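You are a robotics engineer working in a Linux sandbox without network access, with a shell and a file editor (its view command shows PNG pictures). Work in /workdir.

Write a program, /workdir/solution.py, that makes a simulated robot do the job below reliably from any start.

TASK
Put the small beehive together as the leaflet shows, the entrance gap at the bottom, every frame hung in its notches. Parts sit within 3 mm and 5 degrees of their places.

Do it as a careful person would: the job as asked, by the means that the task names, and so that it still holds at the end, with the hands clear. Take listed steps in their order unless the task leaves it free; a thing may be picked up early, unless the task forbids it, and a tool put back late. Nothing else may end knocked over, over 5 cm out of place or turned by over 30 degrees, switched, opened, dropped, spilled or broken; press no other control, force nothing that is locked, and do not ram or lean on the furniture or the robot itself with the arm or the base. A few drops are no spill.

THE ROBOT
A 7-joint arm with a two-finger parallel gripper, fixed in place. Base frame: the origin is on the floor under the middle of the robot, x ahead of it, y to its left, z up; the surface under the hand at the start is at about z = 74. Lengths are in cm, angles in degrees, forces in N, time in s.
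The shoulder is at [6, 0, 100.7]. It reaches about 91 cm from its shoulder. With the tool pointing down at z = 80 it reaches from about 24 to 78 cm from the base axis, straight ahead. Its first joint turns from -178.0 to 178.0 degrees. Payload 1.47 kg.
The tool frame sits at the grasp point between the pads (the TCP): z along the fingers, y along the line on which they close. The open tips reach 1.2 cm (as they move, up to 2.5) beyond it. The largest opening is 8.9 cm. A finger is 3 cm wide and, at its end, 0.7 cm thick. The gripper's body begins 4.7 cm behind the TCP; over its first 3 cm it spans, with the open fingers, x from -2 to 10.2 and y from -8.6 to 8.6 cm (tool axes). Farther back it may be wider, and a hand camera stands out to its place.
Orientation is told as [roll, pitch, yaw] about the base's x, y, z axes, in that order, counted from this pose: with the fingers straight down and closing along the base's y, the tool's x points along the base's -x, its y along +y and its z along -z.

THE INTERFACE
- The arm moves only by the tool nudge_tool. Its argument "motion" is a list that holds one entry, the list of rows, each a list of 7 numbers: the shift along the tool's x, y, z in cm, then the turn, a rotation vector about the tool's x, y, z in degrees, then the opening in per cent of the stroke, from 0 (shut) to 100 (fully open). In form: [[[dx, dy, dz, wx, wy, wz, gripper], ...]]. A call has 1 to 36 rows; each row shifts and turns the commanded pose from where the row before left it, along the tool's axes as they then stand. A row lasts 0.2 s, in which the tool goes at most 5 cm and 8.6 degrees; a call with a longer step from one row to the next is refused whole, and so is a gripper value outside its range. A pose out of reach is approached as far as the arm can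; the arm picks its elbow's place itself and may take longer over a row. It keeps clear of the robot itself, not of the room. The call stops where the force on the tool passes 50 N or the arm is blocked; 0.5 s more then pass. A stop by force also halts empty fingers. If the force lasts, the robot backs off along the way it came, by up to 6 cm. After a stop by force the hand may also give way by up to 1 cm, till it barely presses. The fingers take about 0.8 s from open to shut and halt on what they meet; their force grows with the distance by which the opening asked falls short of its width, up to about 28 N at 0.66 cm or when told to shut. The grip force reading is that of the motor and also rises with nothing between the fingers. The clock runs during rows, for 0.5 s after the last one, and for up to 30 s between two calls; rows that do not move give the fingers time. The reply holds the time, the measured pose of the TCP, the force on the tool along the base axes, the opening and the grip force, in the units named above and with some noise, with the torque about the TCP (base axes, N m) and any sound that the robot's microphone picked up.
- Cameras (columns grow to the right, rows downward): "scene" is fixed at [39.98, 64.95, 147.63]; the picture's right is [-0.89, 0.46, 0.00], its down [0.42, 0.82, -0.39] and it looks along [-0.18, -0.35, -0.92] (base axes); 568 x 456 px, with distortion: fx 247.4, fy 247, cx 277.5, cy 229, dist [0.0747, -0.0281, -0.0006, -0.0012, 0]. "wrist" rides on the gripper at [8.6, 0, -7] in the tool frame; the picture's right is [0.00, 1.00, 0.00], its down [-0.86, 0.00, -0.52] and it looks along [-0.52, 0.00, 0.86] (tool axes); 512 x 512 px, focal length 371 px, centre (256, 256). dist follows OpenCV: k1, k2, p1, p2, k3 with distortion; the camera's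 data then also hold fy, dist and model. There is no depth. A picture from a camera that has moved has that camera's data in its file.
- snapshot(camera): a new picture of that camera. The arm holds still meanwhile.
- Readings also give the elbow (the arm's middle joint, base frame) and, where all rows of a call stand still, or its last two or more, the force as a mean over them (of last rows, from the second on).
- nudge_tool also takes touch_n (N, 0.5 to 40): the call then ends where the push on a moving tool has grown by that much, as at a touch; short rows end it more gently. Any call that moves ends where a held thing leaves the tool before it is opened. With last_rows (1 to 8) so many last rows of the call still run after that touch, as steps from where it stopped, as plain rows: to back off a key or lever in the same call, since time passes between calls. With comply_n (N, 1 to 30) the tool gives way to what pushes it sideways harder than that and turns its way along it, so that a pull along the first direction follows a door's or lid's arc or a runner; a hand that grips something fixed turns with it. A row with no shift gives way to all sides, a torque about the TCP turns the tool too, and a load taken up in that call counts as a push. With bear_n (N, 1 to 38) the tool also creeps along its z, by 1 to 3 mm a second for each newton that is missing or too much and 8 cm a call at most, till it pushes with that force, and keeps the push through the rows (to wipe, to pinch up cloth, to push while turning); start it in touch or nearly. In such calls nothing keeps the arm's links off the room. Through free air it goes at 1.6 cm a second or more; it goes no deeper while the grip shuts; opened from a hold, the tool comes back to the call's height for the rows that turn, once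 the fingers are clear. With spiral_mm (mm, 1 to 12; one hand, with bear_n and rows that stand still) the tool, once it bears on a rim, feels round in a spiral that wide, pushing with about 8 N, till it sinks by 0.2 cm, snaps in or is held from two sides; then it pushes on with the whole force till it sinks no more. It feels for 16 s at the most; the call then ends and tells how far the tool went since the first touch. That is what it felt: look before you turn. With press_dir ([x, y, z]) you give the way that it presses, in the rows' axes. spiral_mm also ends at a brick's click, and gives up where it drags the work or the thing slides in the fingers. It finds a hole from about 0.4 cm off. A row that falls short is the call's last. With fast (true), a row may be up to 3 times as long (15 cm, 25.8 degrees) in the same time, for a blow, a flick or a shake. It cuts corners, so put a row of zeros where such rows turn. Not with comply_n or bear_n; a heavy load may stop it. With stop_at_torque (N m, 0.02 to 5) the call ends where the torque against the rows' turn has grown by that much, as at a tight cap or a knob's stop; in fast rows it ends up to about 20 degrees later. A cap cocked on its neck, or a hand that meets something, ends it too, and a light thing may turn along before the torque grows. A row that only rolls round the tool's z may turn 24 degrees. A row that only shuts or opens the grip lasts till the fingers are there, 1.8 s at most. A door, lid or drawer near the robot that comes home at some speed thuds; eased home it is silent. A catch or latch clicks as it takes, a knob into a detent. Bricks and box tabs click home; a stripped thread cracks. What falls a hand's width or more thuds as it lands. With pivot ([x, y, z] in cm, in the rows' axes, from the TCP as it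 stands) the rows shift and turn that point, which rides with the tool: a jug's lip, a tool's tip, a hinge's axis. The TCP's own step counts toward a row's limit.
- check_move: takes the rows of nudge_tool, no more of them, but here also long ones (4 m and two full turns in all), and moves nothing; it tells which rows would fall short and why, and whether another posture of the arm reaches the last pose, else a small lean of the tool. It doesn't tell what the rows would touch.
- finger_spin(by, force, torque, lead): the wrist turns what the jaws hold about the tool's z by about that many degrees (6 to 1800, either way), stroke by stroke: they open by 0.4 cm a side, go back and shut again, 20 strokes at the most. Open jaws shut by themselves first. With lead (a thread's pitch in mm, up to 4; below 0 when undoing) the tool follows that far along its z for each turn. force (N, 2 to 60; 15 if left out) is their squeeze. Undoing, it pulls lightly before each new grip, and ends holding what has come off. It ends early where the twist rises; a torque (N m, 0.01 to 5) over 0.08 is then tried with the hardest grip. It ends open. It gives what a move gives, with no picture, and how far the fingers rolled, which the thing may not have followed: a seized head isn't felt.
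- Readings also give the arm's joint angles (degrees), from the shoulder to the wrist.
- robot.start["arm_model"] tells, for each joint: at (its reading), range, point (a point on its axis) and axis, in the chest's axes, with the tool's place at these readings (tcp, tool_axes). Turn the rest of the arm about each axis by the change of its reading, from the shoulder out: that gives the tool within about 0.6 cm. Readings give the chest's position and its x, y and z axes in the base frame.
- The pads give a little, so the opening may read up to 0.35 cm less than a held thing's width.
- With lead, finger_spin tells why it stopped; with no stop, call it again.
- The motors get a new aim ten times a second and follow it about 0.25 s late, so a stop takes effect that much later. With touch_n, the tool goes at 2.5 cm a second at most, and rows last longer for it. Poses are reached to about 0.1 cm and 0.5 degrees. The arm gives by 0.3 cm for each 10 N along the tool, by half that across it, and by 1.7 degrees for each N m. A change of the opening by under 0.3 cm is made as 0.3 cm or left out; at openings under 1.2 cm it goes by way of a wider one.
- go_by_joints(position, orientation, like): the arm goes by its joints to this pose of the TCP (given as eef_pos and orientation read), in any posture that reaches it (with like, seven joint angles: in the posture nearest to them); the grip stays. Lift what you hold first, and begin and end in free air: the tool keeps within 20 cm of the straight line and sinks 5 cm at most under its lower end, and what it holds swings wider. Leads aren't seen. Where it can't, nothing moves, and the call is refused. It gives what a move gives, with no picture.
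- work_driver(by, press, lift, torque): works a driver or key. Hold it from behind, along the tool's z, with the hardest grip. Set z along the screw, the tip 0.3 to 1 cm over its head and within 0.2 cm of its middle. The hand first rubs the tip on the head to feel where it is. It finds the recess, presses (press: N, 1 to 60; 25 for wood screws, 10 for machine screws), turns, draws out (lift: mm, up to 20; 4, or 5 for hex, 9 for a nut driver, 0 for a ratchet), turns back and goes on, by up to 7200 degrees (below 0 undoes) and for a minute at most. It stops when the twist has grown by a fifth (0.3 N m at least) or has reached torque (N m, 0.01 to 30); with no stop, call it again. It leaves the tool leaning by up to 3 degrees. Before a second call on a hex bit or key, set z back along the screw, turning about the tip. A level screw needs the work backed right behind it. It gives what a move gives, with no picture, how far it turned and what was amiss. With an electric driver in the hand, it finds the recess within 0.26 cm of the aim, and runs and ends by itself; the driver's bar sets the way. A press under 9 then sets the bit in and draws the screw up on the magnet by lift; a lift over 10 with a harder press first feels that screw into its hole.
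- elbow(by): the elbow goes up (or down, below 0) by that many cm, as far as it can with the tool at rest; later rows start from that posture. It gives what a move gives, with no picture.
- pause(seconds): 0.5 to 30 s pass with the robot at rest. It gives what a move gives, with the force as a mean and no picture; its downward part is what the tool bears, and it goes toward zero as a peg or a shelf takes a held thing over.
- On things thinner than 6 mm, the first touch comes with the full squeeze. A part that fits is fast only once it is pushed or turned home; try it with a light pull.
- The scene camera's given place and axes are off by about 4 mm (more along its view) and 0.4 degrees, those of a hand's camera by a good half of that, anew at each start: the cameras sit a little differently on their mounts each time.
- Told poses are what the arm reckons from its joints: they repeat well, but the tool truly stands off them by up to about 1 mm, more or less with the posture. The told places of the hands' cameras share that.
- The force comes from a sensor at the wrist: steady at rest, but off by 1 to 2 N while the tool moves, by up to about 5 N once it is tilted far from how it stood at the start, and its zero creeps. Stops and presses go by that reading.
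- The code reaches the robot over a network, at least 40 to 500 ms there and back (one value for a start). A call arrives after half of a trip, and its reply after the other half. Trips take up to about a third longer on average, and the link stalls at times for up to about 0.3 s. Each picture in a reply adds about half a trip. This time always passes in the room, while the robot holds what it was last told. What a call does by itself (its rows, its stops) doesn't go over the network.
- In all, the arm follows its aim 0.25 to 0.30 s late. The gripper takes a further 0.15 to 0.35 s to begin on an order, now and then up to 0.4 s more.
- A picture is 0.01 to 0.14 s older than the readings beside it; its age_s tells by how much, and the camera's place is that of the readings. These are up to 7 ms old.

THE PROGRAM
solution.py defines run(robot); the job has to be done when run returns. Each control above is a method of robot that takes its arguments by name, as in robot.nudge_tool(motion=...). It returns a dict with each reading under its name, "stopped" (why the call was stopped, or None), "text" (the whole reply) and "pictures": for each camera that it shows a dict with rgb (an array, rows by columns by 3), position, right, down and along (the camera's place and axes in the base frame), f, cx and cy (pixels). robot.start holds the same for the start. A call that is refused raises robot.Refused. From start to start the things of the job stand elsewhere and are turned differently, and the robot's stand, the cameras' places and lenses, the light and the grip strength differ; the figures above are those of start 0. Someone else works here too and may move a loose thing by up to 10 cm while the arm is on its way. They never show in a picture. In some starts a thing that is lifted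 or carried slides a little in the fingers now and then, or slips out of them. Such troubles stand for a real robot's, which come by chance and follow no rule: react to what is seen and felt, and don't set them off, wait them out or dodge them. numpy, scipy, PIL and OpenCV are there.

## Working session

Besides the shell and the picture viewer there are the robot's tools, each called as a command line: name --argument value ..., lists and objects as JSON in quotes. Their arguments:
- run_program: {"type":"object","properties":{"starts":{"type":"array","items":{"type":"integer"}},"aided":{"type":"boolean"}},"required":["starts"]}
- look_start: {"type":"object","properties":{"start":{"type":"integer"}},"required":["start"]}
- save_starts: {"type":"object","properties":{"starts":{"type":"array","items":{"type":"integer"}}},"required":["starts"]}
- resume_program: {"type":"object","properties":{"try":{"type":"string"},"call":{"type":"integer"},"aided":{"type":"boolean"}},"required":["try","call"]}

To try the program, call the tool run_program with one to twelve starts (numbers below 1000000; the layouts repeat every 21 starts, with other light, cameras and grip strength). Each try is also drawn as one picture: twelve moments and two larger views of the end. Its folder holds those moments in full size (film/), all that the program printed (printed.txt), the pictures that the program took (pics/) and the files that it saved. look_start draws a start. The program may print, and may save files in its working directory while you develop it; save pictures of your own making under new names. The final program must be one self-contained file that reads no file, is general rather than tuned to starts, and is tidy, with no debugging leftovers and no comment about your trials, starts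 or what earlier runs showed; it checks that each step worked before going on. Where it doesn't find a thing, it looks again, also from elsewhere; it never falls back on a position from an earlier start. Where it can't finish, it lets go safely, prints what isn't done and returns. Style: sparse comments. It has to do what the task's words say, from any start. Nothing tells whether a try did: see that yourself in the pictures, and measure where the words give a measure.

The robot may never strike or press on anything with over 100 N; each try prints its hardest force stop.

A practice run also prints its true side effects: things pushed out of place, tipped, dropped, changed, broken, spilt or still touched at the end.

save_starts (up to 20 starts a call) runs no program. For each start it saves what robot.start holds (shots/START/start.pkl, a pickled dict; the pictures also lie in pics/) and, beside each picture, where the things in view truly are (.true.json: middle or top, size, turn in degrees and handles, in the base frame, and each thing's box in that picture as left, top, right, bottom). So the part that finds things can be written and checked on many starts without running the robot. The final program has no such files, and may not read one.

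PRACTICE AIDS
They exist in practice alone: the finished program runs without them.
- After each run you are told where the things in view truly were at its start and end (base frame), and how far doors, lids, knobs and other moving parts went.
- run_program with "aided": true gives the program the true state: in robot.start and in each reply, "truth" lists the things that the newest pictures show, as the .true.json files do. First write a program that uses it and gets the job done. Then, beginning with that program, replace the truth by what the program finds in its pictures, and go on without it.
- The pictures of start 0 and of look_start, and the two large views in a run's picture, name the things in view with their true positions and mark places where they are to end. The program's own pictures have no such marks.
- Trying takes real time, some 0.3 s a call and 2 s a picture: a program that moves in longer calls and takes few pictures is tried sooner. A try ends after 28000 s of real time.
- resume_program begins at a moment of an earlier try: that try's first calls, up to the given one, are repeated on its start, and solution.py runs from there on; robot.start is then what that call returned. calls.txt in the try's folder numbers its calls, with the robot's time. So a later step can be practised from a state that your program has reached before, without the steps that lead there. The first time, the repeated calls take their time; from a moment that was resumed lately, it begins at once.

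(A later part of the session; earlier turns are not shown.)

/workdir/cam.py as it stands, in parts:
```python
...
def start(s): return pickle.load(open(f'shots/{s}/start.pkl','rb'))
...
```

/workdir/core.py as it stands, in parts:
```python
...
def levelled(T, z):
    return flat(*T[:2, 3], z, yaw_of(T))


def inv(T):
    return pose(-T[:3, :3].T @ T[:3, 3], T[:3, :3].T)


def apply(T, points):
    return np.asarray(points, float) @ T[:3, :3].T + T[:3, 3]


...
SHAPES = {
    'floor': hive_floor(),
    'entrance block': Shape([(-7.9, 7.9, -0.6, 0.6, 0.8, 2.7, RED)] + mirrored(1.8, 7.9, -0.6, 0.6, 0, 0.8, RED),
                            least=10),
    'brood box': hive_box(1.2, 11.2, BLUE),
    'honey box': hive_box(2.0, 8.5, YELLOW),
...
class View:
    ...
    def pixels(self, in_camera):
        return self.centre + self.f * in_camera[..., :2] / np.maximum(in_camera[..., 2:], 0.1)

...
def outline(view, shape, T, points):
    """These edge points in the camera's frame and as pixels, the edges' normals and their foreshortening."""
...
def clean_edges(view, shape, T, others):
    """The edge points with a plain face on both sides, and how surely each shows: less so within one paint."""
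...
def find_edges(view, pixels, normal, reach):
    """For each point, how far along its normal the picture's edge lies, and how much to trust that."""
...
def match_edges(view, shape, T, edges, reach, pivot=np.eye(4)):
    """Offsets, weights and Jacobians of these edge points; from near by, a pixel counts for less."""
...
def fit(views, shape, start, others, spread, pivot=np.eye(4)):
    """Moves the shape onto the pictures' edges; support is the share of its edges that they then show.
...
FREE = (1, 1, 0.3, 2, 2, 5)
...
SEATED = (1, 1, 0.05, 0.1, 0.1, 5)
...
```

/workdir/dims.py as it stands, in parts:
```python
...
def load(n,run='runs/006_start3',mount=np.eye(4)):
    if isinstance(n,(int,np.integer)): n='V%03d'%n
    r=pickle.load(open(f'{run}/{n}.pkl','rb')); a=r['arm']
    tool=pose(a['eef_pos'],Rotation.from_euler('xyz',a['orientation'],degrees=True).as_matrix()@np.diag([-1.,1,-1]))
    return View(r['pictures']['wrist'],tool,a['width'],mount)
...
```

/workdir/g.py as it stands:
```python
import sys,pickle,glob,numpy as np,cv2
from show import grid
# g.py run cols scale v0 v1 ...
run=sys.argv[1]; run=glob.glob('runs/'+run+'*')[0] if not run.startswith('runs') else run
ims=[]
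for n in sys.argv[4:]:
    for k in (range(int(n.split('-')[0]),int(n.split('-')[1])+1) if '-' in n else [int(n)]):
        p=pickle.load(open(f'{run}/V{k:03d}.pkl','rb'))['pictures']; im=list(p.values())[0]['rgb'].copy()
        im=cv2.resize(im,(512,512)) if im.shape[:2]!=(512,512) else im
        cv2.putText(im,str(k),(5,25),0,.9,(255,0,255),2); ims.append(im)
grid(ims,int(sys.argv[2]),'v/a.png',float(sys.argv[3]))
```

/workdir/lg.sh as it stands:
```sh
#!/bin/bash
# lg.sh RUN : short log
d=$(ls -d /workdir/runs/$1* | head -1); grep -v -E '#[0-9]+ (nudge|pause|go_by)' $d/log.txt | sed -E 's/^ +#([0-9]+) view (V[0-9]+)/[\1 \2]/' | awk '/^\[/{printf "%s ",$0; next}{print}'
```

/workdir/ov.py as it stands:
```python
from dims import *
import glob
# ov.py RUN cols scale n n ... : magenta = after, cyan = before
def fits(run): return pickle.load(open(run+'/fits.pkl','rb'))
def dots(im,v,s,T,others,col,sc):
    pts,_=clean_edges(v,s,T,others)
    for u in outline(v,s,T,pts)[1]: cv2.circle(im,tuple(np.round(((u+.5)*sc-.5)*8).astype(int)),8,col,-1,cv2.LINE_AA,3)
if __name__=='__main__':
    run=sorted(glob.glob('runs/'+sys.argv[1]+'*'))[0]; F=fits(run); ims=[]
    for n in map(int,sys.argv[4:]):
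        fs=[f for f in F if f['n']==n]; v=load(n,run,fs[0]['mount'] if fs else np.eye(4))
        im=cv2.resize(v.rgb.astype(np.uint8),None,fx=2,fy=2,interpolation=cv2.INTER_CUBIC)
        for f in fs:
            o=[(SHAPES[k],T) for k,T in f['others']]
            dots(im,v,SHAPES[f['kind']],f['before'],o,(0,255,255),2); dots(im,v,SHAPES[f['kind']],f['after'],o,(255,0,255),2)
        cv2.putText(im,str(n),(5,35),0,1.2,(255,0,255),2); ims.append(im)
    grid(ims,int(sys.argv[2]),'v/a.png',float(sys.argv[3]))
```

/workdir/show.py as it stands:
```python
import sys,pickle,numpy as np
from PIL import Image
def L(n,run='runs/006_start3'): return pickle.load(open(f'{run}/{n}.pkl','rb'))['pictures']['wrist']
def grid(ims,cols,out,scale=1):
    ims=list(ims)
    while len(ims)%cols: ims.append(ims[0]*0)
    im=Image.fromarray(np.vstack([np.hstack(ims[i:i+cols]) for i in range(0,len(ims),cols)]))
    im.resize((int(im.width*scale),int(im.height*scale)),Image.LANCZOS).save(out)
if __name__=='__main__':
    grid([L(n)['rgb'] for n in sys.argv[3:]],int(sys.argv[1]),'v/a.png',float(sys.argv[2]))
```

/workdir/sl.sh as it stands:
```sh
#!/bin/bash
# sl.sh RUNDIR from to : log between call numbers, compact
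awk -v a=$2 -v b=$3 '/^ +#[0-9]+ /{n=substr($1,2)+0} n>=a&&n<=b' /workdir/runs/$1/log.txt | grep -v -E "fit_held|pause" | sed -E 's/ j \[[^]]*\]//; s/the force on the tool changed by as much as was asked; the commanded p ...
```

```bash
cd /workdir; ./sl.sh 025_start32 378 432 175 | grep -v -E "^#[0-9]+ (go_by|1[0-9] |2[0-9] |3[0-9] )" | cut -c1-175 | head -70
```

```text
#378 1 687.9 [52.74, -32.23, 81.58] [0.0, 0.1, 90.1] F [0.2, 0.3, 0.3] [-0.04, 0.13, -0.01] w 1.4 27.9 ['mean force: [-0.02, 0.36, 0.32]']
#380 view V073
confirm honey box 170 0.82/0.44 [-0.01, -0.0, -0.02, 0.03, -0.02, -0.01]
#381 5 691.6 [52.74, -32.23, 85.61] [0.4, 0.1, 90.1] F [0.0, 0.2, -2.8] [-0.04, 0.19, 0.0] w 1.4 27.7 
#383 1 697.2 [46.57, -10.38, 101.2] [-0.1, 0.2, 91.9] F [0.2, 0.2, -2.7] [-0.04, 0.22, 0.0] w 1.4 28.0 ['mean force: [0.1, 0.14, -2.78]']
#385 view V074
grip honey box 146 0.90/0.81 [-0.04, 0.01, -0.06, -0.32, -0.56, 0.02] SLID
measure excluder sup 1.00 weak 1.00 n 116 col 0.87 [-0.01, -0.0, -0.01, -0.02, -0.01, 0.13] [53.35, -10.06, 87.99]
#386 2 700.6 [46.54, -10.37, 98.63] [-0.4, 0.5, 91.9] F [0.1, 0.1, -2.9] [-0.03, 0.21, 0.01] w 1.4 28.5 
#387 3 702.0 [46.55, -10.37, 97.34] [-0.4, 0.5, 91.9] F [-0.1, 0.2, -2.5] [-0.04, 0.18, 0.0] w 1.4 27.2 
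#389 view V075
grip honey box 168 0.88/0.83 [0.02, -0.01, 0.01, -0.06, 0.02, -0.0] 
measure excluder sup 0.95 weak 0.93 n 177 col 0.73 [-0.01, 0.01, -0.03, -0.03, -0.03, -0.01] [53.36, -10.04, 87.97]
#390 2 705.2 [46.52, -10.37, 97.15] [-0.4, 0.5, 91.9] F [-0.1, 0.5, -2.6] [-0.1, 0.17, 0.01] w 1.4 28.3 
   settle [1.0] [-0.02, 0.07, -0.05] [-0.0, 0.1, -0.2]
#393 view V076
grip honey box 148 0.84/0.58 [-0.01, -0.02, 0.0, -0.04, 0.01, -0.02] 
touch [0.0, -0.03, 0.5, 0.09, -0.4, -0.23] [-0.1, 2.4, -2.1] [0.11, 0.25, 0.01]
#394 2 720.9 [45.98, -10.21, 94.65] [-1.2, 0.9, 91.0] F [2.6, -0.1, -3.0] [0.0, 0.14, -0.02] w 1.4 28.1 ['mean force: [0.02, 0.11, 4.66]', 'the tool went since the first touch
#395 9 722.8 [46.0, -10.21, 94.65] [-1.3, 0.9, 91.0] F [1.6, 0.0, -2.3] [-0.01, 0.08, -0.04] w 1.4 27.6 ["stopped in row 6: TOUCH on the row's line, as far along as the tool g
#397 view V077
grip honey box 137 0.84/0.66 [0.04, 0.03, 0.0, 0.08, -0.01, 0.07] 
touch [-0.06, 0.4, 0.17, -1.08, 0.31, -1.18] [4.3, -1.2, -3.5] [0.01, 0.11, -0.04]
#398 1 727.7 [45.85, -10.14, 94.65] [-1.3, 0.9, 91.0] F [0.1, 0.2, 0.1] [-0.04, 0.01, 0.0] w 2.03 0.0 ['mean force: [0.2, 0.18, -0.25]']
#399 7 729.9 [45.81, -10.12, 98.62] [-1.3, 0.9, 90.9] F [0.1, 0.2, -0.2] [-0.04, 0.02, 0.0] w 2.03 0.0 
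#400 4 731.6 [45.82, -10.19, 107.62] [-0.9, 1.0, 90.9] F [-0.1, 0.0, -0.1] [-0.01, -0.02, -0.01] w 3.98 0.1 
#402 view V078
measure honey box sup 0.85 weak 0.84 n 589 col 0.68 [-0.11, 0.38, 0.01, 0.0, 0.44, -1.23] [52.95, -10.18, 87.11]
check honey box [-0.11, 0.38, 0.01, 0.0, 0.44, -1.23] BAD
TROUBLE the honey box is not at its place
#404 5 737.2 [45.93, -10.13, 111.58] [-0.8, 1.0, 90.9] F [-0.3, 0.1, -0.2] [-0.02, -0.04, 0.0] w 3.98 0.0 
#405 7 740.3 [53.45, -10.02, 111.56] [0.1, 0.2, 48.1] F [-0.1, 0.0, 0.0] [-0.01, -0.03, 0.0] w 8.89 0.1 
#406 1 741.3 [53.46, -10.01, 111.09] [0.1, 0.2, 48.3] F [0.3, 0.2, 0.0] [-0.04, 0.04, 0.0] w 8.89 0.1 
#408 view V079
#410 1 748.6 [53.51, -10.06, 111.05] [0.1, -0.3, 168.2] F [0.0, 0.1, 0.0] [-0.03, 0.01, 0.0] w 8.89 0.1 ['mean force: [0.07, 0.2, 0.11]']
#412 view V080
#414 1 755.9 [53.45, -10.06, 111.07] [-0.3, -0.1, -71.9] F [-0.1, 0.2, 0.1] [-0.04, -0.01, 0.0] w 8.89 0.1 ['mean force: [-0.14, 0.2, 0.05]']
#416 view V081
measure brood box sup 1.00 weak 1.00 n 126 col 0.17 [-0.0, 0.21, -0.0, 0.03, 0.0, -1.11] [53.07, -10.08, 76.8]
measure excluder sup 0.74 weak 0.68 n 53 col 0.87 [-0.05, 0.07, -0.38, 1.39, 0.8, -0.48] [53.22, -10.0, 87.62]
inspect excluder False
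===== excluder (0, 0, 14.0)
TROUBLE there is no room to take the excluder
#418 5 761.6 [53.43, -10.05, 115.07] [-0.2, -0.1, -71.9] F [0.1, 0.4, -0.1] [-0.07, 0.02, 0.0] w 8.89 0.1 
#420 2 770.7 [53.09, -10.02, 109.97] [0.1, 0.0, 48.1] F [-0.1, 0.4, -0.1] [-0.07, -0.02, 0.0] w 8.89 0.1 
#422 view V082
#424 1 778.0 [53.1, -10.1, 109.94] [0.1, -0.2, 167.9] F [0.3, 0.5, -0.3] [-0.08, 0.04, 0.0] w 8.89 0.1 ['mean force: [0.23, 0.61, -0.22]']
#426 view V083
#428 1 785.3 [53.11, -10.12, 109.94] [-0.2, 0.1, -71.9] F [0.4, 0.6, -0.5] [-0.1, 0.06, 0.0] w 8.89 0.1 ['mean force: [0.33, 0.59, -0.23]']
#430 view V084
measure brood box sup 0.34 weak 0.15 n 42 col 0.10 [-0.07, -0.03, 0.0, -0.0, 0.0, 1.42] [53.1, -10.16, 76.8]
TROUBLE the brood box is not where it was
#432 5 790.8 [53.11, -10.08, 113.96] [-0.2, 0.1, -71.9] F [0.3, 0.4, -0.4] [-0.08, 0.03, 0.0] w 8.89 0.0 
```

```bash
cd /workdir; ./lg.sh 025_start25 | awk '/===== crown/{p=1} p' | grep -v -E "fit_held|settle|down " | cut -c1-170 | head -100
```

```text
===== crown board (0, 0, 21.6)
plan crown board 0.7 0.68 [0.0, 6.9, 2.9, 0.0, 0.0, 0.0]
[486 V092] measure crown board sup 1.00 weak 1.00 n 372 col 0.95 [0.02, 0.01, -0.01, -0.02, 0.05, -0.04] [72.53, -2.5, 73.98]
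confirm crown board 146 0.88/0.86 [0.04, -0.06, 0.01, -0.09, 0.02, 0.02]
grip crown board 147 0.79/0.75 [0.01, 0.02, -0.0, -0.0, -0.01, 0.09] 
grip crown board 145 0.89/0.85 [-0.02, -0.04, 0.01, -0.24, 0.03, 0.06] 
grip crown board 148 0.90/0.87 [0.0, 0.04, -0.01, 0.24, -0.01, -0.01] 
touch [-0.02, -0.01, -0.02, -0.3, -0.02, -0.27] [0.1, -0.2, 0.2] [-0.02, -0.05, 0.03]
[512 V097] measure crown board sup 1.00 weak 0.99 n 362 col 0.96 [-0.04, 0.03, -0.03, -0.0, 0.03, 0.05] [50.94, 37.76, 95.57]
check crown board [-0.04, 0.03, -0.03, -0.0, 0.03, 0.05] ok
===== bung (0, 0, 21.6)
plan bung 2.3 1.3 [-0.0, -0.6, 3.4, 11.8, 11.8, -89.4]
[517 V098] measure bung sup 0.96 weak 0.92 n 99 col 0.97 [0.01, -0.03, -0.01, -0.0, -0.0, 0.0] [24.95, 73.75, 73.98]
confirm bung 101 0.71/0.69 [-0.01, 0.02, 0.01, 0.01, -0.01, 0.0]
grip bung 97 0.78/0.79 [-0.0, -0.02, 0.01, 0.09, -0.0, 0.02] 
measure crown board sup 0.99 weak 0.99 n 290 col 0.94 [0.03, 0.02, -0.02, -0.01, 0.02, 0.02] [50.9, 37.76, 95.58]
grip bung 99 0.77/0.71 [0.03, -0.02, 0.01, 0.04, -0.01, 0.01] 
measure crown board sup 0.98 weak 0.97 n 477 col 0.93 [0.0, -0.01, -0.03, -0.06, -0.0, 0.02] [50.9, 37.77, 95.57]
grip bung 101 0.79/0.77 [-0.05, 0.02, -0.01, -0.11, -0.0, -0.03] 
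touch [0.03, -0.01, 0.19, -0.03, 0.12, -0.06] [0.8, -0.5, -0.8] [0.09, 0.09, 0.04]
tap 0.31 BAD
[548 V103] [552 V104] [557 V105] measure bung sup 0.77 weak 0.77 n 391 col 0.93 [0.01, 0.05, -0.18, 1.15, 1.19, 0.0] [50.94, 37.8, 95.73]
TROUBLE the bung is not at its place
[563 V106] [567 V107] [571 V108] measure honey box sup 0.97 weak 0.97 n 159 col 0.56 [-0.06, -0.02, 0.0, 0.05, -0.0, -0.12] [50.95, 37.8, 87.1]
measure crown board sup 1.00 weak 0.99 n 833 col 0.96 [0.01, 0.03, -0.02, 0.01, 0.02, 0.11] [50.93, 37.73, 95.58]
inspect crown board True
===== bung (0, 0, 21.6)
plan bung 0.1 1.3 [0.0, 0.0, 3.1, -0.0, -0.0, -90.0]
[575 V109] measure bung sup 0.93 weak 0.87 n 89 col 0.99 [0.03, 0.02, -0.05, 0.86, -0.37, 0.01] [50.98, 37.8, 95.68]
confirm bung 105 0.67/0.67 [-0.13, -0.02, -0.01, -0.02, -0.01, 0.5]
grip bung 102 0.79/0.79 [0.01, -0.01, -0.0, 0.06, -0.01, 0.0] 
measure crown board sup 1.00 weak 0.99 n 187 col 0.94 [0.12, 0.03, -0.01, -0.0, 0.01, -0.01] [50.82, 37.79, 95.57]
grip bung 106 0.96/0.94 [-0.07, -0.02, 0.09, 0.03, -2.96, 0.0] SLID
touch [-0.01, -0.13, 0.04, -2.76, 0.03, 0.12] [-0.2, -0.9, 0.8] [0.08, 0.03, 0.0]
grip bung 65 0.93/0.91 [-0.09, 0.02, -0.01, 0.01, 0.0, -0.0] 
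touch [-0.39, -0.24, -0.26, -2.96, -0.06, 0.12] [-0.7, -0.6, 2.9] [-0.02, -0.03, -0.01]
grip bung 102 0.87/0.85 [-0.03, 0.02, -0.01, -0.05, -0.01, -0.0] 
measure crown board sup 0.74 weak 0.64 n 264 col 0.93 [0.43, -0.06, 0.0, -0.01, 0.26, -0.32] [50.54, 38.12, 95.58]
TROUBLE the crown board is not where it was
[608 V115] [612 V116] [616 V117] measure honey box sup 0.96 weak 0.96 n 165 col 0.51 [-0.15, -0.06, 0.0, 0.05, 0.0, -0.03] [50.98, 37.8, 87.1]
measure crown board sup 0.81 weak 0.62 n 816 col 0.95 [0.52, -0.02, -0.0, 0.06, 0.15, -0.35] [50.59, 38.1, 95.58]
inspect crown board False
===== crown board (0, 0, 21.6)
plan crown board 1.0 0.68 [8.6, 0.0, 2.9, 0.0, 0.0, 90.0]
[620 V118] measure crown board sup 1.00 weak 1.00 n 230 col 0.96 [0.04, 0.04, -0.02, -0.01, -0.03, 0.07] [50.54, 38.1, 95.56]
confirm crown board 115 0.90/0.78 [-0.02, -0.02, 0.0, 0.16, -0.02, 0.16]
grip crown board 132 0.93/0.89 [0.01, -0.0, 0.0, 0.16, -0.02, -0.03] 
grip crown board 107 0.90/0.78 [-0.05, -0.01, 0.08, 0.03, -0.73, -0.04] SLID
touch [-0.02, 0.02, -0.17, 0.84, -0.05, -0.08] [-0.3, -0.6, 0.9] [0.05, -0.09, -0.01]
[642 V122] measure crown board sup 0.99 weak 0.98 n 218 col 0.96 [-0.0, -0.02, -0.04, -0.02, -0.02, -0.04] [51.0, 37.81, 95.56]
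check crown board [-0.0, -0.02, -0.04, -0.02, -0.02, -0.04] ok
===== bung (0, 0, 21.6)
plan bung 0.1 1.3 [0.0, 0.0, 3.1, -0.0, -0.0, -90.0]
[646 V123] measure bung sup 0.55 weak 0.56 n 120 col 0.99 [0.13, 0.02, -0.09, -0.14, -1.14, -0.0] [51.09, 37.73, 95.59]
confirm bung 112 0.59/0.53 [-0.18, 0.04, -0.0, -0.02, -0.0, -0.5]
grip bung 107 0.69/0.68 [0.01, -0.0, 0.0, -0.06, -0.0, -0.0] 
measure crown board sup 0.99 weak 0.99 n 187 col 0.94 [0.21, -0.03, -0.03, -0.0, 0.02, -0.04] [50.86, 37.97, 95.57]
grip bung 107 0.73/0.72 [-0.03, -0.02, -0.23, -0.29, -0.19, 0.0] SLID
touch [0.05, -0.07, -0.04, -0.02, -0.37, 0.29] [-1.6, -2.9, 8.3] [0.01, -0.02, -0.01]
tap 0.17 
[668 V127] measure crown board sup 1.00 weak 1.00 n 309 col 0.95 [-0.01, -0.08, -0.04, -0.0, 0.0, 0.02] [50.92, 38.03, 95.56]
===== roof (0, 0, 20.7)
plan roof 5.2 1.55 [2.2, -3.0, 7.4, -23.0, 40.9, 55.5]
[673 V128] measure roof sup 1.00 weak 1.00 n 154 col 0.99 [0.03, -0.0, -0.01, 0.06, 0.01, -0.06] [89.0, 8.48, 73.99]
drag [-8.72, -6.6, 0.25]
[682 V129] [686 V130] [690 V131] detect roof 1.96 [82.1   2.69 74.01] 142.5
plan roof 4.5 1.55 [0.6, 0.0, 7.2, 0.0, 15.0, 0.0]
[694 V132] measure roof sup 0.88 weak 0.83 n 254 col 0.99 [-0.03, -0.02, -0.0, 0.04, 0.01, -0.01] [82.13, 2.69, 74.01]
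confirm roof 133 0.90/0.79 [-0.05, -0.07, 0.04, -0.01, -0.0, -0.05]
grip roof 140 0.93/0.85 [0.01, 0.03, -0.0, -0.03, 0.01, 0.05] 
grip roof 139 0.91/0.85 [-0.03, -0.0, -0.01, 0.04, 0.0, 0.05] 
grip roof 150 0.94/0.87 [0.02, 0.05, 0.0, 0.25, 0.01, 0.03] 
touch [-0.09, 0.04, 0.34, -0.16, 0.23, 0.01] [0.7, -1.8, -4.2] [-0.08, -0.11, 0.06]
grip roof 146 0.88/0.72 [0.08, 0.02, -0.07, -0.0, 0.43, 0.13] SLID
touch [-0.66, 0.36, 0.09, -1.45, 0.28, -1.29] [2.2, 1.7, -3.4] [-0.03, -0.13, -0.04]
[722 V138] measure roof sup 0.90 weak 0.88 n 242 col 1.00 [-0.68, 0.3, 0.01, -1.01, 0.17, -1.2] [51.21, 37.34, 94.71]
check roof [-0.68, 0.3, 0.01, -1.01, 0.17, -1.2] BAD
TROUBLE the roof is not at its place
[728 V139] [732 V140] [736 V141] measure honey box sup 1.00 weak 1.00 n 12 col 0.00 [-0.56, -0.72, -0.0, -0.0, -0.02, -1.38] [51.8, 38.17, 87.1]
measure crown board hidden 0
inspect crown board True
===== roof (0, 0, 20.7)
plan roof 1.0 1.55 [0.0, 0.0, 6.9, 0.0, 0.0, 0.0]
[741 V142] measure roof sup 0.97 weak 0.84 n 219 col 1.00 [0.05, -0.03, 0.0, -0.11, 0.02, -0.13] [51.2, 37.39, 94.71]
confirm roof 101 0.89/0.73 [-0.02, 0.02, 0.04, -0.44, -0.0, -0.18]
grip roof 101 0.89/0.73 [0.0, -0.0, 0.01, 0.23, -0.01, 0.05] 
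grip roof 103 0.89/0.73 [0.01, 0.02, -0.01, -0.71, -0.02, 0.04] 
touch [-0.0, 0.05, 1.72, 1.12, 0.14, 0.11] [-0.4, -0.3, -2.3] [-0.06, 0.0, 0.01]
grip roof 101 0.89/0.73 [0.0, -0.01, -0.03, 0.23, -0.05, 0.03] 
touch [-0.01, 0.59, 0.91, 7.08, 0.19, -0.04] [-1.0, -0.5, -1.4] [-0.09, -0.04, 0.02]
grip roof 102 0.89/0.73 [0.01, -0.01, -0.01, -0.07, -0.04, 0.04] 
grip roof 100 0.88/0.73 [-0.02, -0.01, -0.0, -0.56, -0.01, 0.02] 
touch [0.04, 0.1, 1.75, 0.75, 0.11, -0.01] [0.0, -0.2, -0.8] [-0.04, 0.09, -0.01]
grip roof 101 0.88/0.73 [0.01, 0.01, -0.02, -0.17, 0.03, 0.02] 
touch [0.03, 0.66, 0.91, 6.82, -0.17, -0.03] [-0.9, -0.5, 0.7] [-0.16, 0.05, 0.0]
grip roof 101 0.88/0.73 [0.01, -0.0, -0.03, -0.02, 0.02, 0.02] 
grip roof 100 0.89/0.73 [-0.0, 0.02, -0.01, -0.82, 0.0, 0.02] 
touch [-0.03, 0.26, 1.73, 0.92, 0.05, -0.03] [-0.8, -0.3, -1.4] [-0.14, 0.11, 0.01]
grip roof 106 0.49/0.46 [-0.01, -0.02, -0.0, -0.06, -0.0, -0.02] 
touch [-0.03, 0.25, 0.82, 3.78, 0.13, -0.22] [0.8, 0.5, 0.7] [-0.19, 0.09, 0.01]
```

```bash
cd /workdir; ./lg.sh 025_start23 | awk '/===== shallow/{p=1} p' | grep -v -E "fit_held|settle|down " | cut -c1-150 | head -24; for k in "confirm shallow" "confirm deep" "confirm entrance" "confirm bung" "confirm roof" "confirm honey" "confirm brood" "confirm excl" "confirm crown"; do echo "$k: $(cat runs/025*/log.txt | grep "^$k" | grep -o '[01]\.[0-9]*/[01]\.[0-9]*' | sort -t/ -k2 | head -14 | tr '\n' ' ')"; done; for d in runs/025*; do grep "^tap" $d/log.txt | awk '{printf "%s ",$2}'; echo; done; python ov.py 025_start23 2 1 76 77 2>&1 | tail -2
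```

```text
===== shallow frame (-6, 0, 15.7)
plan shallow frame 3.3 1.35 [0.0, 0.0, 6.8, 0.0, 0.0, 90.0]
[374 V071] measure shallow frame sup 1.00 weak 1.00 n 100 col 0.99 [-0.05, 0.02, 0.02, -0.0, 0.0, 0.35] [32.88, -44.12, 74.62]
confirm shallow frame 90 0.63/0.48 [0.12, -0.04, -0.0, 0.0, 0.01, 0.09]
grip shallow frame 63 0.90/0.79 [-0.08, 0.02, -0.02, 0.06, -0.03, -0.01] 
measure honey box sup 0.83 weak 0.76 n 390 col 0.66 [-0.03, 0.03, -0.06, 0.08, 0.02, 0.01] [54.01, -10.97, 87.04]
grip shallow frame 68 0.86/0.84 [0.01, -0.01, -0.19, -0.13, 1.53, -0.21] SLID
measure honey box sup 0.84 weak 0.74 n 677 col 0.67 [0.01, 0.03, -0.02, 0.21, 0.02, 0.0] [53.99, -10.99, 87.08]
grip shallow frame 78 0.90/0.85 [0.02, 0.01, -0.0, 0.04, -0.01, 0.01] 
touch [-0.02, -0.08, 0.97, -0.01, -0.18, 0.06] [-0.4, 0.0, -0.2] [0.03, -0.04, 0.0]
tap -0.05 
===== shallow frame (-3, 0, 15.7)
plan shallow frame 2.8 1.35 [0.0, 0.0, 6.8, 0.0, 0.0, 90.0]
[403 V076] measure shallow frame sup 0.98 weak 0.98 n 100 col 0.95 [-0.04, -0.45, 0.58, 0.51, -0.02, 0.33] [33.83, -37.38, 75.18]
confirm shallow frame 88 0.39/0.17 [-0.2, -0.04, 0.0, 0.01, 0.0, 0.47]
TROUBLE the shallow frame is not in the fingers as planned
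===== shallow frame (-3, 0, 15.7)
plan shallow frame 1.5 1.35 [0.0, 0.0, 6.8, 0.0, 0.0, 90.0]
[417 V078] measure shallow frame sup 0.99 weak 0.99 n 100 col 0.95 [0.0, -0.0, 0.02, 0.0, -0.0, -0.19] [33.84, -37.38, 75.2]
confirm shallow frame 89 0.38/0.18 [-0.2, -0.05, 0.0, 0.01, 0.0, 0.54]
TROUBLE the shallow frame is not in the fingers as planned
===== shallow frame (-3, 0, 15.7)
plan shallow frame 1.6 1.35 [0.0, 0.0, 6.8, 0.0, 0.0, 90.0]
[431 V080] measure shallow frame sup 0.98 weak 0.98 n 100 col 0.95 [-0.02, -0.02, 0.02, 0.0, 0.0, -0.04] [33.85, -37.41, 75.21]
confirm shallow: 0.41/0.15 0.39/0.17 0.36/0.18 0.38/0.18 0.39/0.19 0.39/0.19 0.38/0.20 0.42/0.23 0.38/0.24 0.63/0.28 0.64/0.31 0.66/0.33 0.68/0.33 0.72/0.39 
confirm deep: 0.76/0.52 0.79/0.52 0.77/0.54 0.80/0.54 0.79/0.56 0.81/0.57 0.88/0.82 0.92/0.83 0.93/0.83 0.93/0.83 0.92/0.84 0.93/0.85 0.93/0.85 0.93/0.85 
confirm entrance: 0.85/0.50 0.87/0.70 0.95/0.80 0.90/0.89 0.98/0.90 0.96/0.91 0.99/0.97 0.99/0.97 0.98/0.98 0.99/0.98 1.00/0.99 1.00/0.99 1.00/1.00 
confirm bung: 0.59/0.53 0.67/0.67 0.71/0.69 0.81/0.72 0.94/0.93 0.96/0.95 0.97/0.96 0.97/0.96 0.97/0.97 0.97/0.97 0.99/0.97 0.99/0.97 
confirm roof: 0.80/0.35 0.91/0.35 0.91/0.61 0.89/0.73 0.78/0.77 0.84/0.79 0.90/0.79 0.86/0.83 0.85/0.84 0.89/0.87 0.94/0.88 0.93/0.90 0.98/0.97 1.00/1.00 
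confirm honey: 0.70/0.41 0.82/0.44 0.75/0.46 0.76/0.46 0.76/0.46 0.79/0.49 0.73/0.51 0.79/0.64 0.81/0.69 0.87/0.70 0.88/0.80 
confirm brood: 0.96/0.82 0.96/0.86 0.96/0.88 0.96/0.88 0.96/0.89 0.96/0.89 0.96/0.89 0.96/0.89 0.96/0.89 0.97/0.89 0.96/0.90 0.97/0.91 0.97/0.91 0.96/0.94 
confirm excl: 0.97/0.90 0.95/0.92 0.99/0.96 0.99/0.97 0.99/0.98 0.99/0.99 1.00/1.00 1.00/1.00 1.00/1.00 1.00/1.00 1.00/1.00 
confirm crown: 0.85/0.70 0.90/0.78 0.86/0.81 0.87/0.85 0.88/0.86 0.89/0.86 0.89/0.86 0.92/0.91 0.93/0.91 0.95/0.93 

0.01 0.02 0.01 0.02 0.01 0.0 0.0 -0.0 0.01 0.01 0.1 
-0.07 -0.05 -0.07 -0.05 -0.07 -0.05 
-0.0 0.0 0.02 0.0 -0.02 0.01 -0.01 0.01 -0.01 -0.0 0.09 
0.02 -0.01 -0.03 -0.03 -0.02 0.0 -0.01 -0.01 -0.01 -0.01 0.31 0.17 
-0.05 -0.05 -0.06 -0.07 -0.05 -0.07 -0.05 -0.07 -0.07 -0.07 0.02 
0.02 0.01 0.01 -0.01 0.02 0.02 0.02 0.02 0.04 0.05 0.12 
0.0 0.0 -0.01 -0.02 -0.02 -0.01 -0.02 -0.03 -0.02 -0.03 0.07 
-0.02 0.0 0.01 0.0 0.0 0.0 0.0 0.01 -0.01 0.01 0.07 
0.07 0.06 0.07 0.06 0.1 
-0.02 -0.02 -0.01 0.0 -0.01 -0.01 -0.01 0.0 -0.03 0.0 0.07 
0.02 0.01 0.01 0.02 0.02 0.02 -0.0 0.04 0.02 -0.01 0.11 
```

View /workdir/v/a.png

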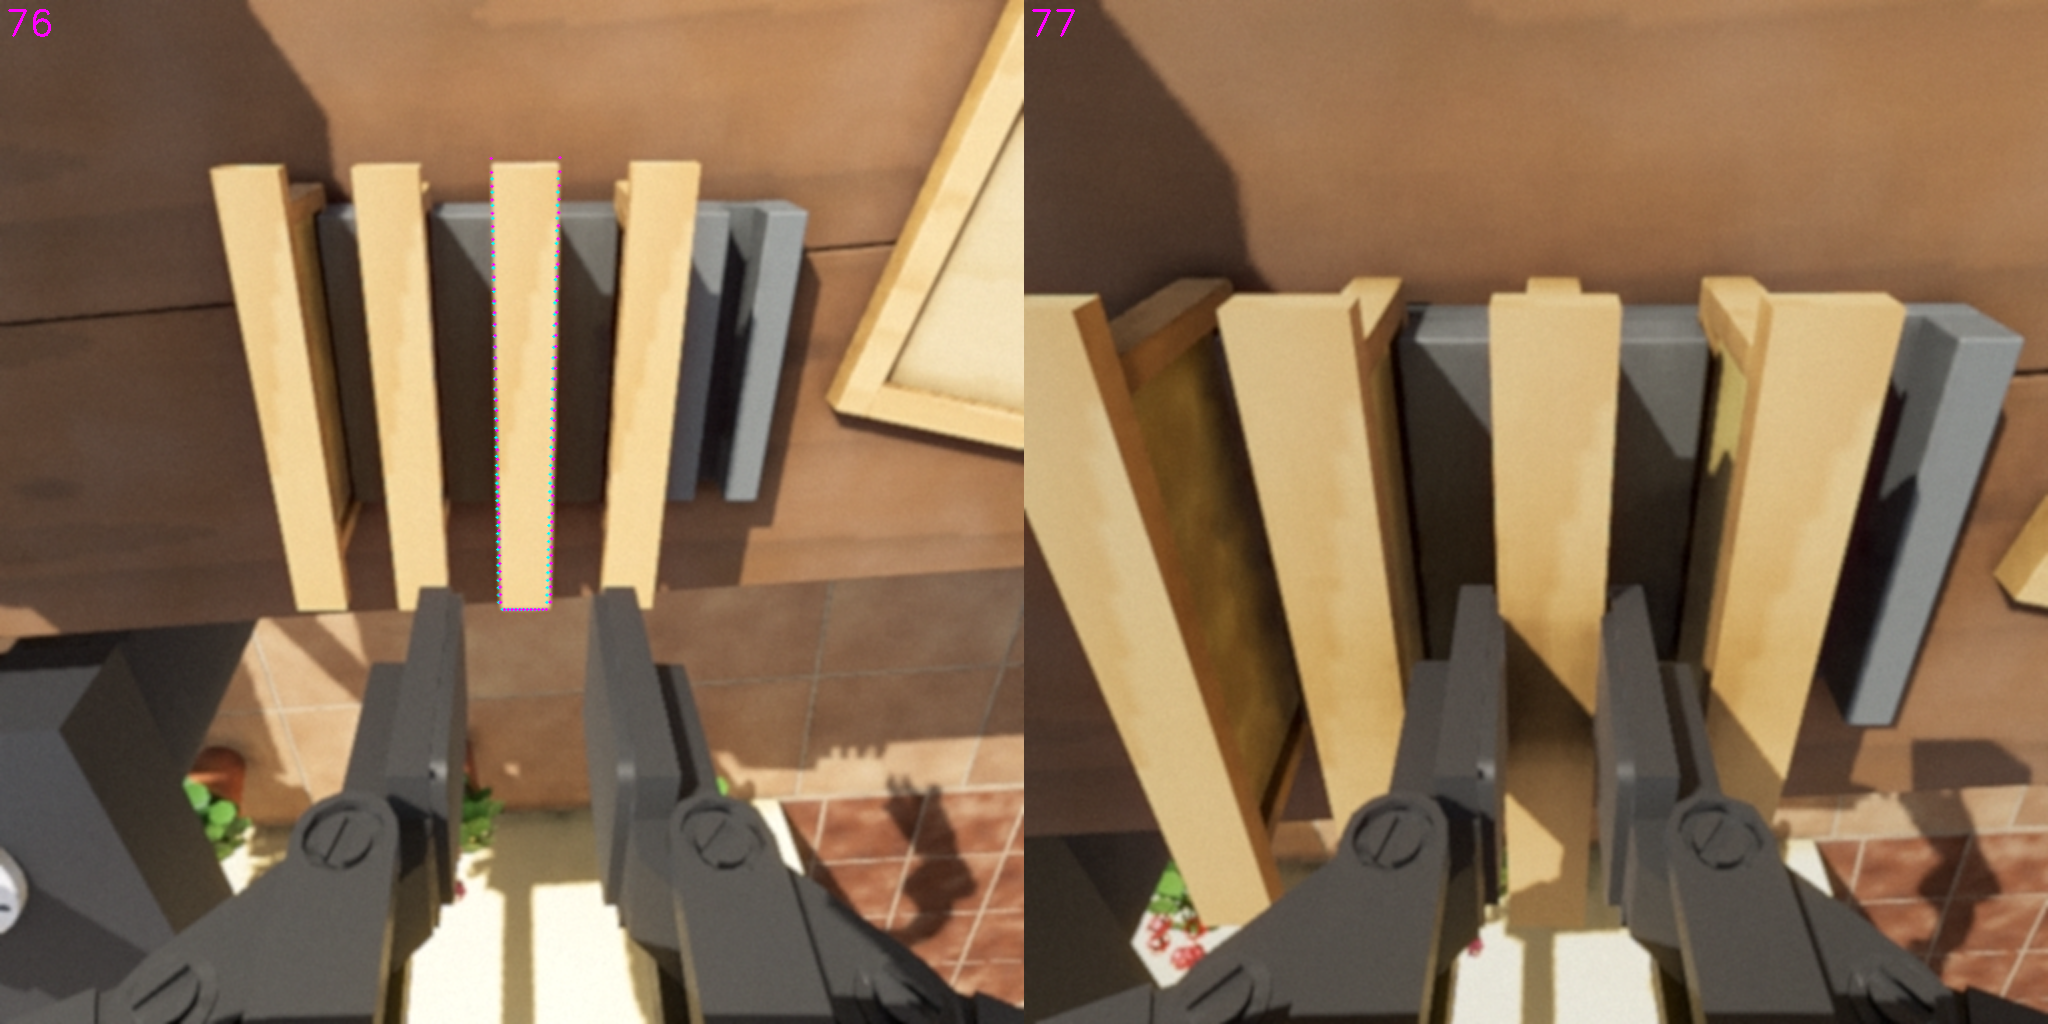

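```bash
cd /workdir; cat ov.py dims.py | head -90; grep detect runs/025_start23/log.txt
```

```text
from dims import *
import glob
# ov.py RUN cols scale n n ... : magenta = after, cyan = before
def fits(run): return pickle.load(open(run+'/fits.pkl','rb'))
def dots(im,v,s,T,others,col,sc):
    pts,_=clean_edges(v,s,T,others)
    for u in outline(v,s,T,pts)[1]: cv2.circle(im,tuple(np.round(((u+.5)*sc-.5)*8).astype(int)),8,col,-1,cv2.LINE_AA,3)
if __name__=='__main__':
    run=sorted(glob.glob('runs/'+sys.argv[1]+'*'))[0]; F=fits(run); ims=[]
    for n in map(int,sys.argv[4:]):
        fs=[f for f in F if f['n']==n]; v=load(n,run,fs[0]['mount'] if fs else np.eye(4))
        im=cv2.resize(v.rgb.astype(np.uint8),None,fx=2,fy=2,interpolation=cv2.INTER_CUBIC)
        for f in fs:
            o=[(SHAPES[k],T) for k,T in f['others']]
            dots(im,v,SHAPES[f['kind']],f['before'],o,(0,255,255),2); dots(im,v,SHAPES[f['kind']],f['after'],o,(255,0,255),2)
        cv2.putText(im,str(n),(5,35),0,1.2,(255,0,255),2); ims.append(im)
    grid(ims,int(sys.argv[2]),'v/a.png',float(sys.argv[3]))
from core import *
import core
core.LOG=LOG=lambda *a: print(*a) if core.__dict__.get("VERB") else None
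import pickle,sys
from show import grid
from scipy import sparse
def load(n,run='runs/006_start3',mount=np.eye(4)):
    if isinstance(n,(int,np.integer)): n='V%03d'%n
    r=pickle.load(open(f'{run}/{n}.pkl','rb')); a=r['arm']
    tool=pose(a['eef_pos'],Rotation.from_euler('xyz',a['orientation'],degrees=True).as_matrix()@np.diag([-1.,1,-1]))
    return View(r['pictures']['wrist'],tool,a['width'],mount)
def draw(view,bodies,scale=2,gain=1):
    im=cv2.resize(np.clip(view.rgb*gain,0,255).astype(np.uint8),None,fx=scale,fy=scale,interpolation=cv2.INTER_CUBIC)
    for i,(s,T) in enumerate(bodies):
        pts,pa=clean_edges(view,s,T,bodies[:i]+bodies[i+1:])
        for u in outline(view,s,T,pts)[1]: cv2.circle(im,tuple(np.round(((u+.5)*scale-.5)*8).astype(int)),8 if scale>1 else 5,(255,0,255),-1,cv2.LINE_AA,3)
    return im
def bundle(V,B,names,reaches,freedims=True,perview=0.03,quiet=False,zs=None,far=70):
    keys={}; eye=np.eye(4); told=[v.camera.copy() for v in V]; adj=[np.eye(4) for v in V]
    zs=[T[2,3] for s,T in B]
    for it,reach in enumerate(reaches):
        obs=[]
        for vi,v in enumerate(V):
            v.camera=told[vi]@adj[vi]@eye
            for bi,(s,T) in enumerate(B):
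                if norm(T[:3,3]-v.camera[:3,3])>far: continue
                pts,pa=clean_edges(v,s,T,[tuple(b) for b in B[:bi]+B[bi+1:]])
                if len(pts)<10: continue
                p,px,n,_=outline(v,s,T,pts); off,w=find_edges(v,px,n,reach)
                Jb,Jc=jacobians(v,T,s.points[pts],p,n)
                D=[]
                for k in range(3):
                    c=s.points[pts][:,k]; tg=s.tangents[pts]; act=tg[:,k]==0
                    rnd=(tg!=0).sum(1)>1
                    sym=not(names[bi] in('floor','leaflet') and k==1) and k<2
                    ids=np.array([keys.setdefault((names[bi],'xyz'[k],round(abs(x) if sym else x,2)),len(keys)) if a and (k==2 or not r) else -1 for x,a,r in zip(c,act,rnd)])
                    D.append((ids,Jb[:,k]*(np.sign(c) if sym else 1)))
                rr=norm(s.points[pts][:,:2])
                D.append((np.array([keys.setdefault((names[bi],'r',round(x,2)),len(keys)) if r else -1 for x,r in zip(rr,rnd)]),(Jb[:,:2]*s.points[pts][:,:2]).sum(1)/np.maximum(rr,.01)))
                obs.append((vi,bi,off,w,Jb,Jc,D))
        nb,nv=len(B),len(V); N=6+6*nb+6*nv+len(keys); o2=6+6*nb;o3=o2+6*nv
        Js=[];r=[];W=[]
        for vi,bi,off,w,Jb,Jc,D in obs:
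            J=np.zeros((len(off),N));J[:,:6]=Jc;J[:,6+6*bi:12+6*bi]=Jb;J[:,o2+6*vi:o2+6*vi+6]=Jc
            for ids,val in D: m=ids>=0; J[np.flatnonzero(m),o3+ids[m]]=val[m]
            Js.append(sparse.csr_matrix(J));r.append(off);W.append(w)
        J=sparse.vstack(Js).tocsr();r=np.concatenate(r);W=np.concatenate(W)
        last=it==len(reaches)-1
        sig=np.r_[[.3]*3,[.3]*3,np.tile([5,5,.01 ,.01,.01,5],nb),np.tile([perview]*3+[perview]*3,nv),[(.1 if (freedims and last and not(k[1]=='z' and abs(k[2]-SHAPES[k[0]].high[2])<.001 and k[0]!='roof')) else 1e-4) for k in keys]]
        x0=np.r_[twist_of(eye),np.concatenate([[0,0,T[2,3]-z,0,0,0] for z,(s,T) in zip(zs,B)]),np.concatenate([twist_of(a) for a in adj]),np.zeros(len(keys))]
        x=np.zeros(N)
        for k in range(12):
            e=r-J@x; sc=max(.4,reach/2*.7**k); w=W/(1+(e/sc)**2)**2/ (1.0**2)
            H=(J.T@sparse.diags(w)@J).toarray()+np.diag(sig**-2.); x=np.linalg.solve(H,J.T@(w*r)-x0*sig**-2.)
        eye=eye@step_of(x[:6])
        for bi in range(nb): B[bi][1]=B[bi][1]@step_of(x[6+6*bi:12+6*bi])
        for vi in range(nv): adj[vi]=adj[vi]@step_of(x[o2+6*vi:o2+6*vi+6])
        if not quiet or last: print(reach,len(r),'med',np.median(abs(e[W>.3])).round(2),twist_of(eye).round(3))
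    for vi,v in enumerate(V): v.camera=told[vi]@adj[vi]@eye
    sd=np.sqrt(np.diag(np.linalg.inv(H)))
    out={}
    for k,i in sorted(keys.items()): 
        if freedims and sd[o3+i]<.05: out.setdefault((k[0],k[1]),[]).append('%.2f>%.2f'%(k[2],k[2]+x[o3+i])+('?' if sd[o3+i]>.015 else ''))
    for k,v in out.items(): print(k,' '.join(v))
    return eye
if __name__=='__main__':
    ns=[f'{n}{k}' for n in 'floor block brood deep excl honey shal crown roof plug'.split() for k in range(5)]
    V=[load(n) for n in ns]
    I=[('floor',flat(46.5,-11.7,74,-93)@flat(0,1.5)),('entrance block',flat(32.3,-16.3,74,-103)),('brood box',flat(59.5,9.5,74,-90)),('honey box',flat(58.4,-35.9,74,-89)),('excluder',flat(42.4,34.7,74,61)),('crown board',flat(39.6,-61.4,74,-87)),('roof',flat(60,-59.1,74,-85)),('bung',flat(63.4,28.4,74))]
    I+=[('deep frame',flat(x,y,74.6,-96)) for x,y in [(40.3,18.8),(39.9,15.4),(39.5,12.1),(39.2,8.7),(38.8,5.3)]]
    I+=[('shallow frame',flat(x,y,74.6,-109)) for x,y in [(41.7,-31),(40.6,-34.2),(39.4,-37.5),(38.3,-40.7),(37.2,-43.9)]]
    names=[n for n,T in I];B=[[SHAPES[n],T] for n,T in I]
    eye=bundle(V,B,names,[6,4,3,2.5,2.5],far=50)
detect excluder 1.27 [34.61 35.57 73.99] 10.3
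detect roof 1.18 [ 59.09 -59.36  73.99] 96.4
detect crown board 0.88 [ 34.84 -59.35  73.99] 72.6
detect floor 0.79 [ 53.89 -11.23  73.99] -6.9
detect leaflet 0.61 [ 69.05 -16.32  74.6 ] -91.5
detect brood box 0.52 [55.56 10.62 73.99] 78.5
detect honey box 0.5 [ 58.74 -35.38  73.99] 91.9
detect shallow frame 1.56 [ 32.88 -44.04  74.6 ] 85.1
detect shallow frame 1.52 [ 33.14 -40.65  74.6 ] 85.3
detect shallow frame 1.31 [ 33.38 -37.27  74.6 ] 85.1
detect shallow frame 1.3 [ 33.94 -30.53  74.6 ] 85.5
detect shallow frame 1.27 [ 33.65 -33.87  74.6 ] 85.1
detect bung 1.18 [39.77 22.29 74.  ] 0.0
detect entrance block 1.0 [ 32.46 -11.05  74.  ] 59.5
detect deep frame 0.95 [34.24  1.89 74.6 ] 103.5
detect deep frame 0.9 [33.45  5.19 74.6 ] 103.5
detect deep frame 0.88 [31.14 14.94 74.6 ] 103.6
detect deep frame 0.75 [32.72  8.37 74.6 ] 103.7
detect deep frame 0.72 [31.92 11.7  74.6 ] 103.3
detect honey box 0.75 [ 53.59 -36.24  74.  ] 93.5
```

```bash
cd /workdir; cat > t20.py <<'E'
from ov import *
run='runs/025_start23'; F=[f for f in fits(run) if f['n']==76][0]
v=load(76,run,F['mount']); s=SHAPES[F['kind']]; o=[(SHAPES[k],T) for k,T in F['others']]
print(F['before'][:3,3])
f=fit([v],s,F['before'],o,SEATED); print(f.support,f.weakest,f.count,f.T[:3,3])
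e,sure=clean_edges(v,s,f.T,o); off,w,_,_=match_edges(v,s,f.T,e,2.5)
for p,a,b,c in zip(s.points[e],off,w,sure):
    if abs(p[1])>5.6: print(p.round(2),round(a,2),round(b,2),c)
E
python t20.py
```

```text
[ 33.38412222 -37.30640546  74.60178861]
0.6767676767676768 0.6363636363636364 99 [ 33.3838097  -37.32152301  74.6085076 ]
[-0.68  6.75  5.7 ] 0.18 1.0 1.0
[-0.55  6.75  5.7 ] 0.08 1.0 1.0
[-0.43  6.75  5.7 ] -0.0 1.0 1.0
[-0.31  6.75  5.7 ] -0.03 1.0 1.0
[-0.18  6.75  5.7 ] -0.01 1.0 1.0
[-0.06  6.75  5.7 ] -0.0 1.0 1.0
[0.06 6.75 5.7 ] -0.02 1.0 1.0
[0.18 6.75 5.7 ] -0.04 1.0 1.0
[0.31 6.75 5.7 ] -0.05 1.0 1.0
[0.43 6.75 5.7 ] -0.06 1.0 1.0
[0.55 6.75 5.7 ] -0.03 1.0 1.0
[0.68 6.75 5.7 ] 0.02 1.0 1.0
[-0.8  -6.45  5.7 ] -0.52 1.0 1.0
[-0.8  -6.15  5.7 ] -0.63 1.0 1.0
[-0.8  -5.85  5.7 ] -0.51 1.0 1.0
[-0.8   5.85  5.7 ] -1.14 1.0 1.0
[-0.8   6.15  5.7 ] -1.13 1.0 1.0
[-0.8   6.45  5.7 ] -1.06 1.0 1.0
[ 0.8  -6.45  5.7 ] 0.11 1.0 1.0
[ 0.8  -6.15  5.7 ] 0.23 1.0 1.0
[ 0.8  -5.85  5.7 ] 0.1 1.0 1.0
[0.8  5.85 5.7 ] -0.0 1.0 1.0
[0.8  6.15 5.7 ] -0.08 1.0 1.0
[0.8  6.45 5.7 ] -0.26 1.0 1.0
```

```bash
cd /workdir; cat > t20.py <<'E'
from ov import *
import glob
res={}
for run in sorted(glob.glob('runs/025*')):
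  out=[]
  for g in (1,1.5,2.2):
    rows=[]
    for F in fits(run):
        if F['what']!='measure' or 'frame' not in F['kind']: continue
        v=load(F['n'],run,F['mount']); s=SHAPES[F['kind']]; o=[(SHAPES[k],T) for k,T in F['others']]
        v.rgb=(255*(v.rgb/255)**g).astype(np.float32)
        T=levelled(F['after'],74.6)
        if abs(F['before'][2,3]-74.6)>0.2: continue
        f=fit([v],s,T,o,SEATED)
        e,sure=clean_edges(v,s,f.T,o); p,px,n,_=outline(v,s,f.T,e); off,w=find_edges(v,px,n,2.5)
        out_dir=v.pixels(apply(inv(v.camera)@f.T,s.points[e]*[1.1,1,1]))-px
        m=(np.abs(s.points[e][:,0])>0.79)&(s.points[e][:,2]>s.high[2]-.01)&(w>.3)
        rows.append((np.median((off*np.sign((out_dir*n).sum(1)))[m]),f.support))
    if rows: out.append('g%.1f %.2f sup %.2f min %.2f'%(g,*np.mean(rows,0),np.min(rows,0)[1]))
  print(run[-7:],' | '.join(out))
E
python t20.py
```

```text
start21 
start22 g1.0 0.48 sup 0.97 min 0.90 | g1.5 0.36 sup 0.98 min 0.93 | g2.2 0.21 sup 0.99 min 0.97
start23 g1.0 0.52 sup 0.87 min 0.75 | g1.5 0.42 sup 1.00 min 1.00 | g2.2 0.21 sup 1.00 min 1.00
start24 g1.0 0.18 sup 1.00 min 1.00 | g1.5 0.18 sup 1.00 min 1.00 | g2.2 0.18 sup 1.00 min 1.00
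start25 g1.0 0.33 sup 0.99 min 0.96 | g1.5 0.26 sup 1.00 min 0.99 | g2.2 0.17 sup 1.00 min 1.00
start26 g1.0 0.20 sup 1.00 min 1.00 | g1.5 0.18 sup 1.00 min 1.00 | g2.2 0.15 sup 1.00 min 1.00
start27 g1.0 0.41 sup 1.00 min 1.00 | g1.5 0.31 sup 1.00 min 1.00 | g2.2 0.21 sup 1.00 min 1.00
start29 g1.0 0.47 sup 1.00 min 0.97 | g1.5 0.37 sup 1.00 min 1.00 | g2.2 0.22 sup 1.00 min 1.00
start30 g1.0 0.32 sup 1.00 min 0.99 | g1.5 0.27 sup 1.00 min 1.00 | g2.2 0.21 sup 1.00 min 1.00
start32 g1.0 0.47 sup 0.97 min 0.94 | g1.5 0.34 sup 0.99 min 0.97 | g2.2 0.18 sup 1.00 min 0.99
start33 g1.0 0.33 sup 1.00 min 1.00 | g1.5 0.28 sup 1.00 min 1.00 | g2.2 0.20 sup 1.00 min 1.00
start35 g1.0 0.32 sup 1.00 min 1.00 | g1.5 0.26 sup 1.00 min 1.00 | g2.2 0.19 sup 1.00 min 1.00
```

```bash
cd /workdir
python - <<'E'
import pickle,numpy as np
s=pickle.load(open('shots/0/start.pkl','rb'))
m=s['arm_model']
print(m if not isinstance(m,dict) else {k:v for k,v in m.items()})
import cv2; print(hasattr(cv2,'createLineSegmentDetector'))
E
python g.py runs/025_start21 3 0.6 22-27; grep -h "F \[" runs/025_start26/log.txt | awk '/w 1\.[0-9]+ 2|w 3\.[0-9]+ 2/' | grep -o "F \[[^]]*\] \[[^]]*\] w [0-9.]*" | awk 'NR%9==3' | head -24
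```

```text
{'at': [47.73, 2.95, 0.57, 110.88, 0.05, 66.18, -131.54], 'range': [[-175.0, 175.0], [-116.0, 118.0], [-175.0, 175.0], [-3.0, 181.0], [-175.0, 175.0], [-95.0, 178.0], [-175.0, 175.0]], 'point': [[6.0, 0.0, 0.0], [6.0, 0.0, 0.0], [7.01, 1.12, 29.26], [10.5, 5.03, 28.99], [33.42, 30.76, 22.24], [33.42, 30.76, 22.24], [38.47, 36.44, 12.54]], 'axis': [[0.0, 0.0, 1.0], [-0.74, 0.6726, 0.0], [0.0346, 0.0381, 0.9987], [-0.7467, 0.6652, 0.0005], [0.6083, 0.6831, -0.404], [-0.7464, 0.6655, 0.0013], [-0.001, 0.0007, -1.0]], 'slides': [False, False, False, False, False, False, False], 'tcp': [38.46, 36.46, -2.44], 'tool_axes': [[-1.0, 0.0032, 0.001], [0.0032, 1.0, 0.0007], [-0.001, 0.0007, -1.0]]}
True
F [0.2, 0.1, -0.5] [-0.03, 0.05, 0.01] w 1.19
F [0.0, 0.2, 0.0] [-0.05, 0.03, 0.03] w 1.19
F [0.2, 0.0, -4.5] [-0.01, 0.32, 0.02] w 1.4
F [0.7, 0.7, -0.4] [-0.11, 0.11, 0.02] w 1.58
F [0.0, 0.4, -0.1] [-0.04, 0.04, 0.04] w 1.58
F [0.4, 0.6, -0.4] [-0.09, 0.06, 0.03] w 1.58
F [0.3, 0.2, -0.1] [-0.02, 0.05, 0.03] w 1.58
F [0.3, 0.3, 0.2] [-0.06, 0.05, 0.03] w 1.58
F [0.1, 0.3, -0.2] [-0.05, 0.02, 0.01] w 1.58
F [0.1, 0.6, -0.2] [-0.1, 0.02, 0.01] w 1.58
F [0.2, 0.6, -1.0] [-0.07, 0.09, 0.01] w 1.19
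F [-0.3, 0.9, 0.3] [-0.14, -0.04, 0.01] w 1.19
F [0.4, 0.6, -3.0] [-0.09, 0.26, 0.01] w 1.4
F [0.4, 0.6, -0.1] [-0.1, 0.07, 0.01] w 1.58
F [0.4, 0.4, 0.0] [-0.04, 0.07, 0.02] w 1.58
F [0.1, 0.3, -0.3] [-0.05, 0.02, 0.01] w 1.58
F [0.4, 0.2, 0.2] [-0.02, 0.07, 0.01] w 1.58
F [0.4, -0.2, -0.1] [0.01, 0.08, 0.0] w 1.58
F [0.1, 0.3, -0.1] [-0.02, 0.03, 0.0] w 1.58
F [0.2, 0.1, -0.3] [-0.01, 0.02, 0.01] w 1.58
F [0.0, 0.0, -1.0] [0.02, 0.06, 0.01] w 1.19
F [-0.1, -0.3, 0.4] [0.04, -0.02, 0.01] w 3.28
F [-0.1, 0.0, 0.1] [0.01, -0.01, 0.01] w 3.28
F [0.0, -0.6, -3.2] [0.12, 0.0, 0.01] w 1.8
```

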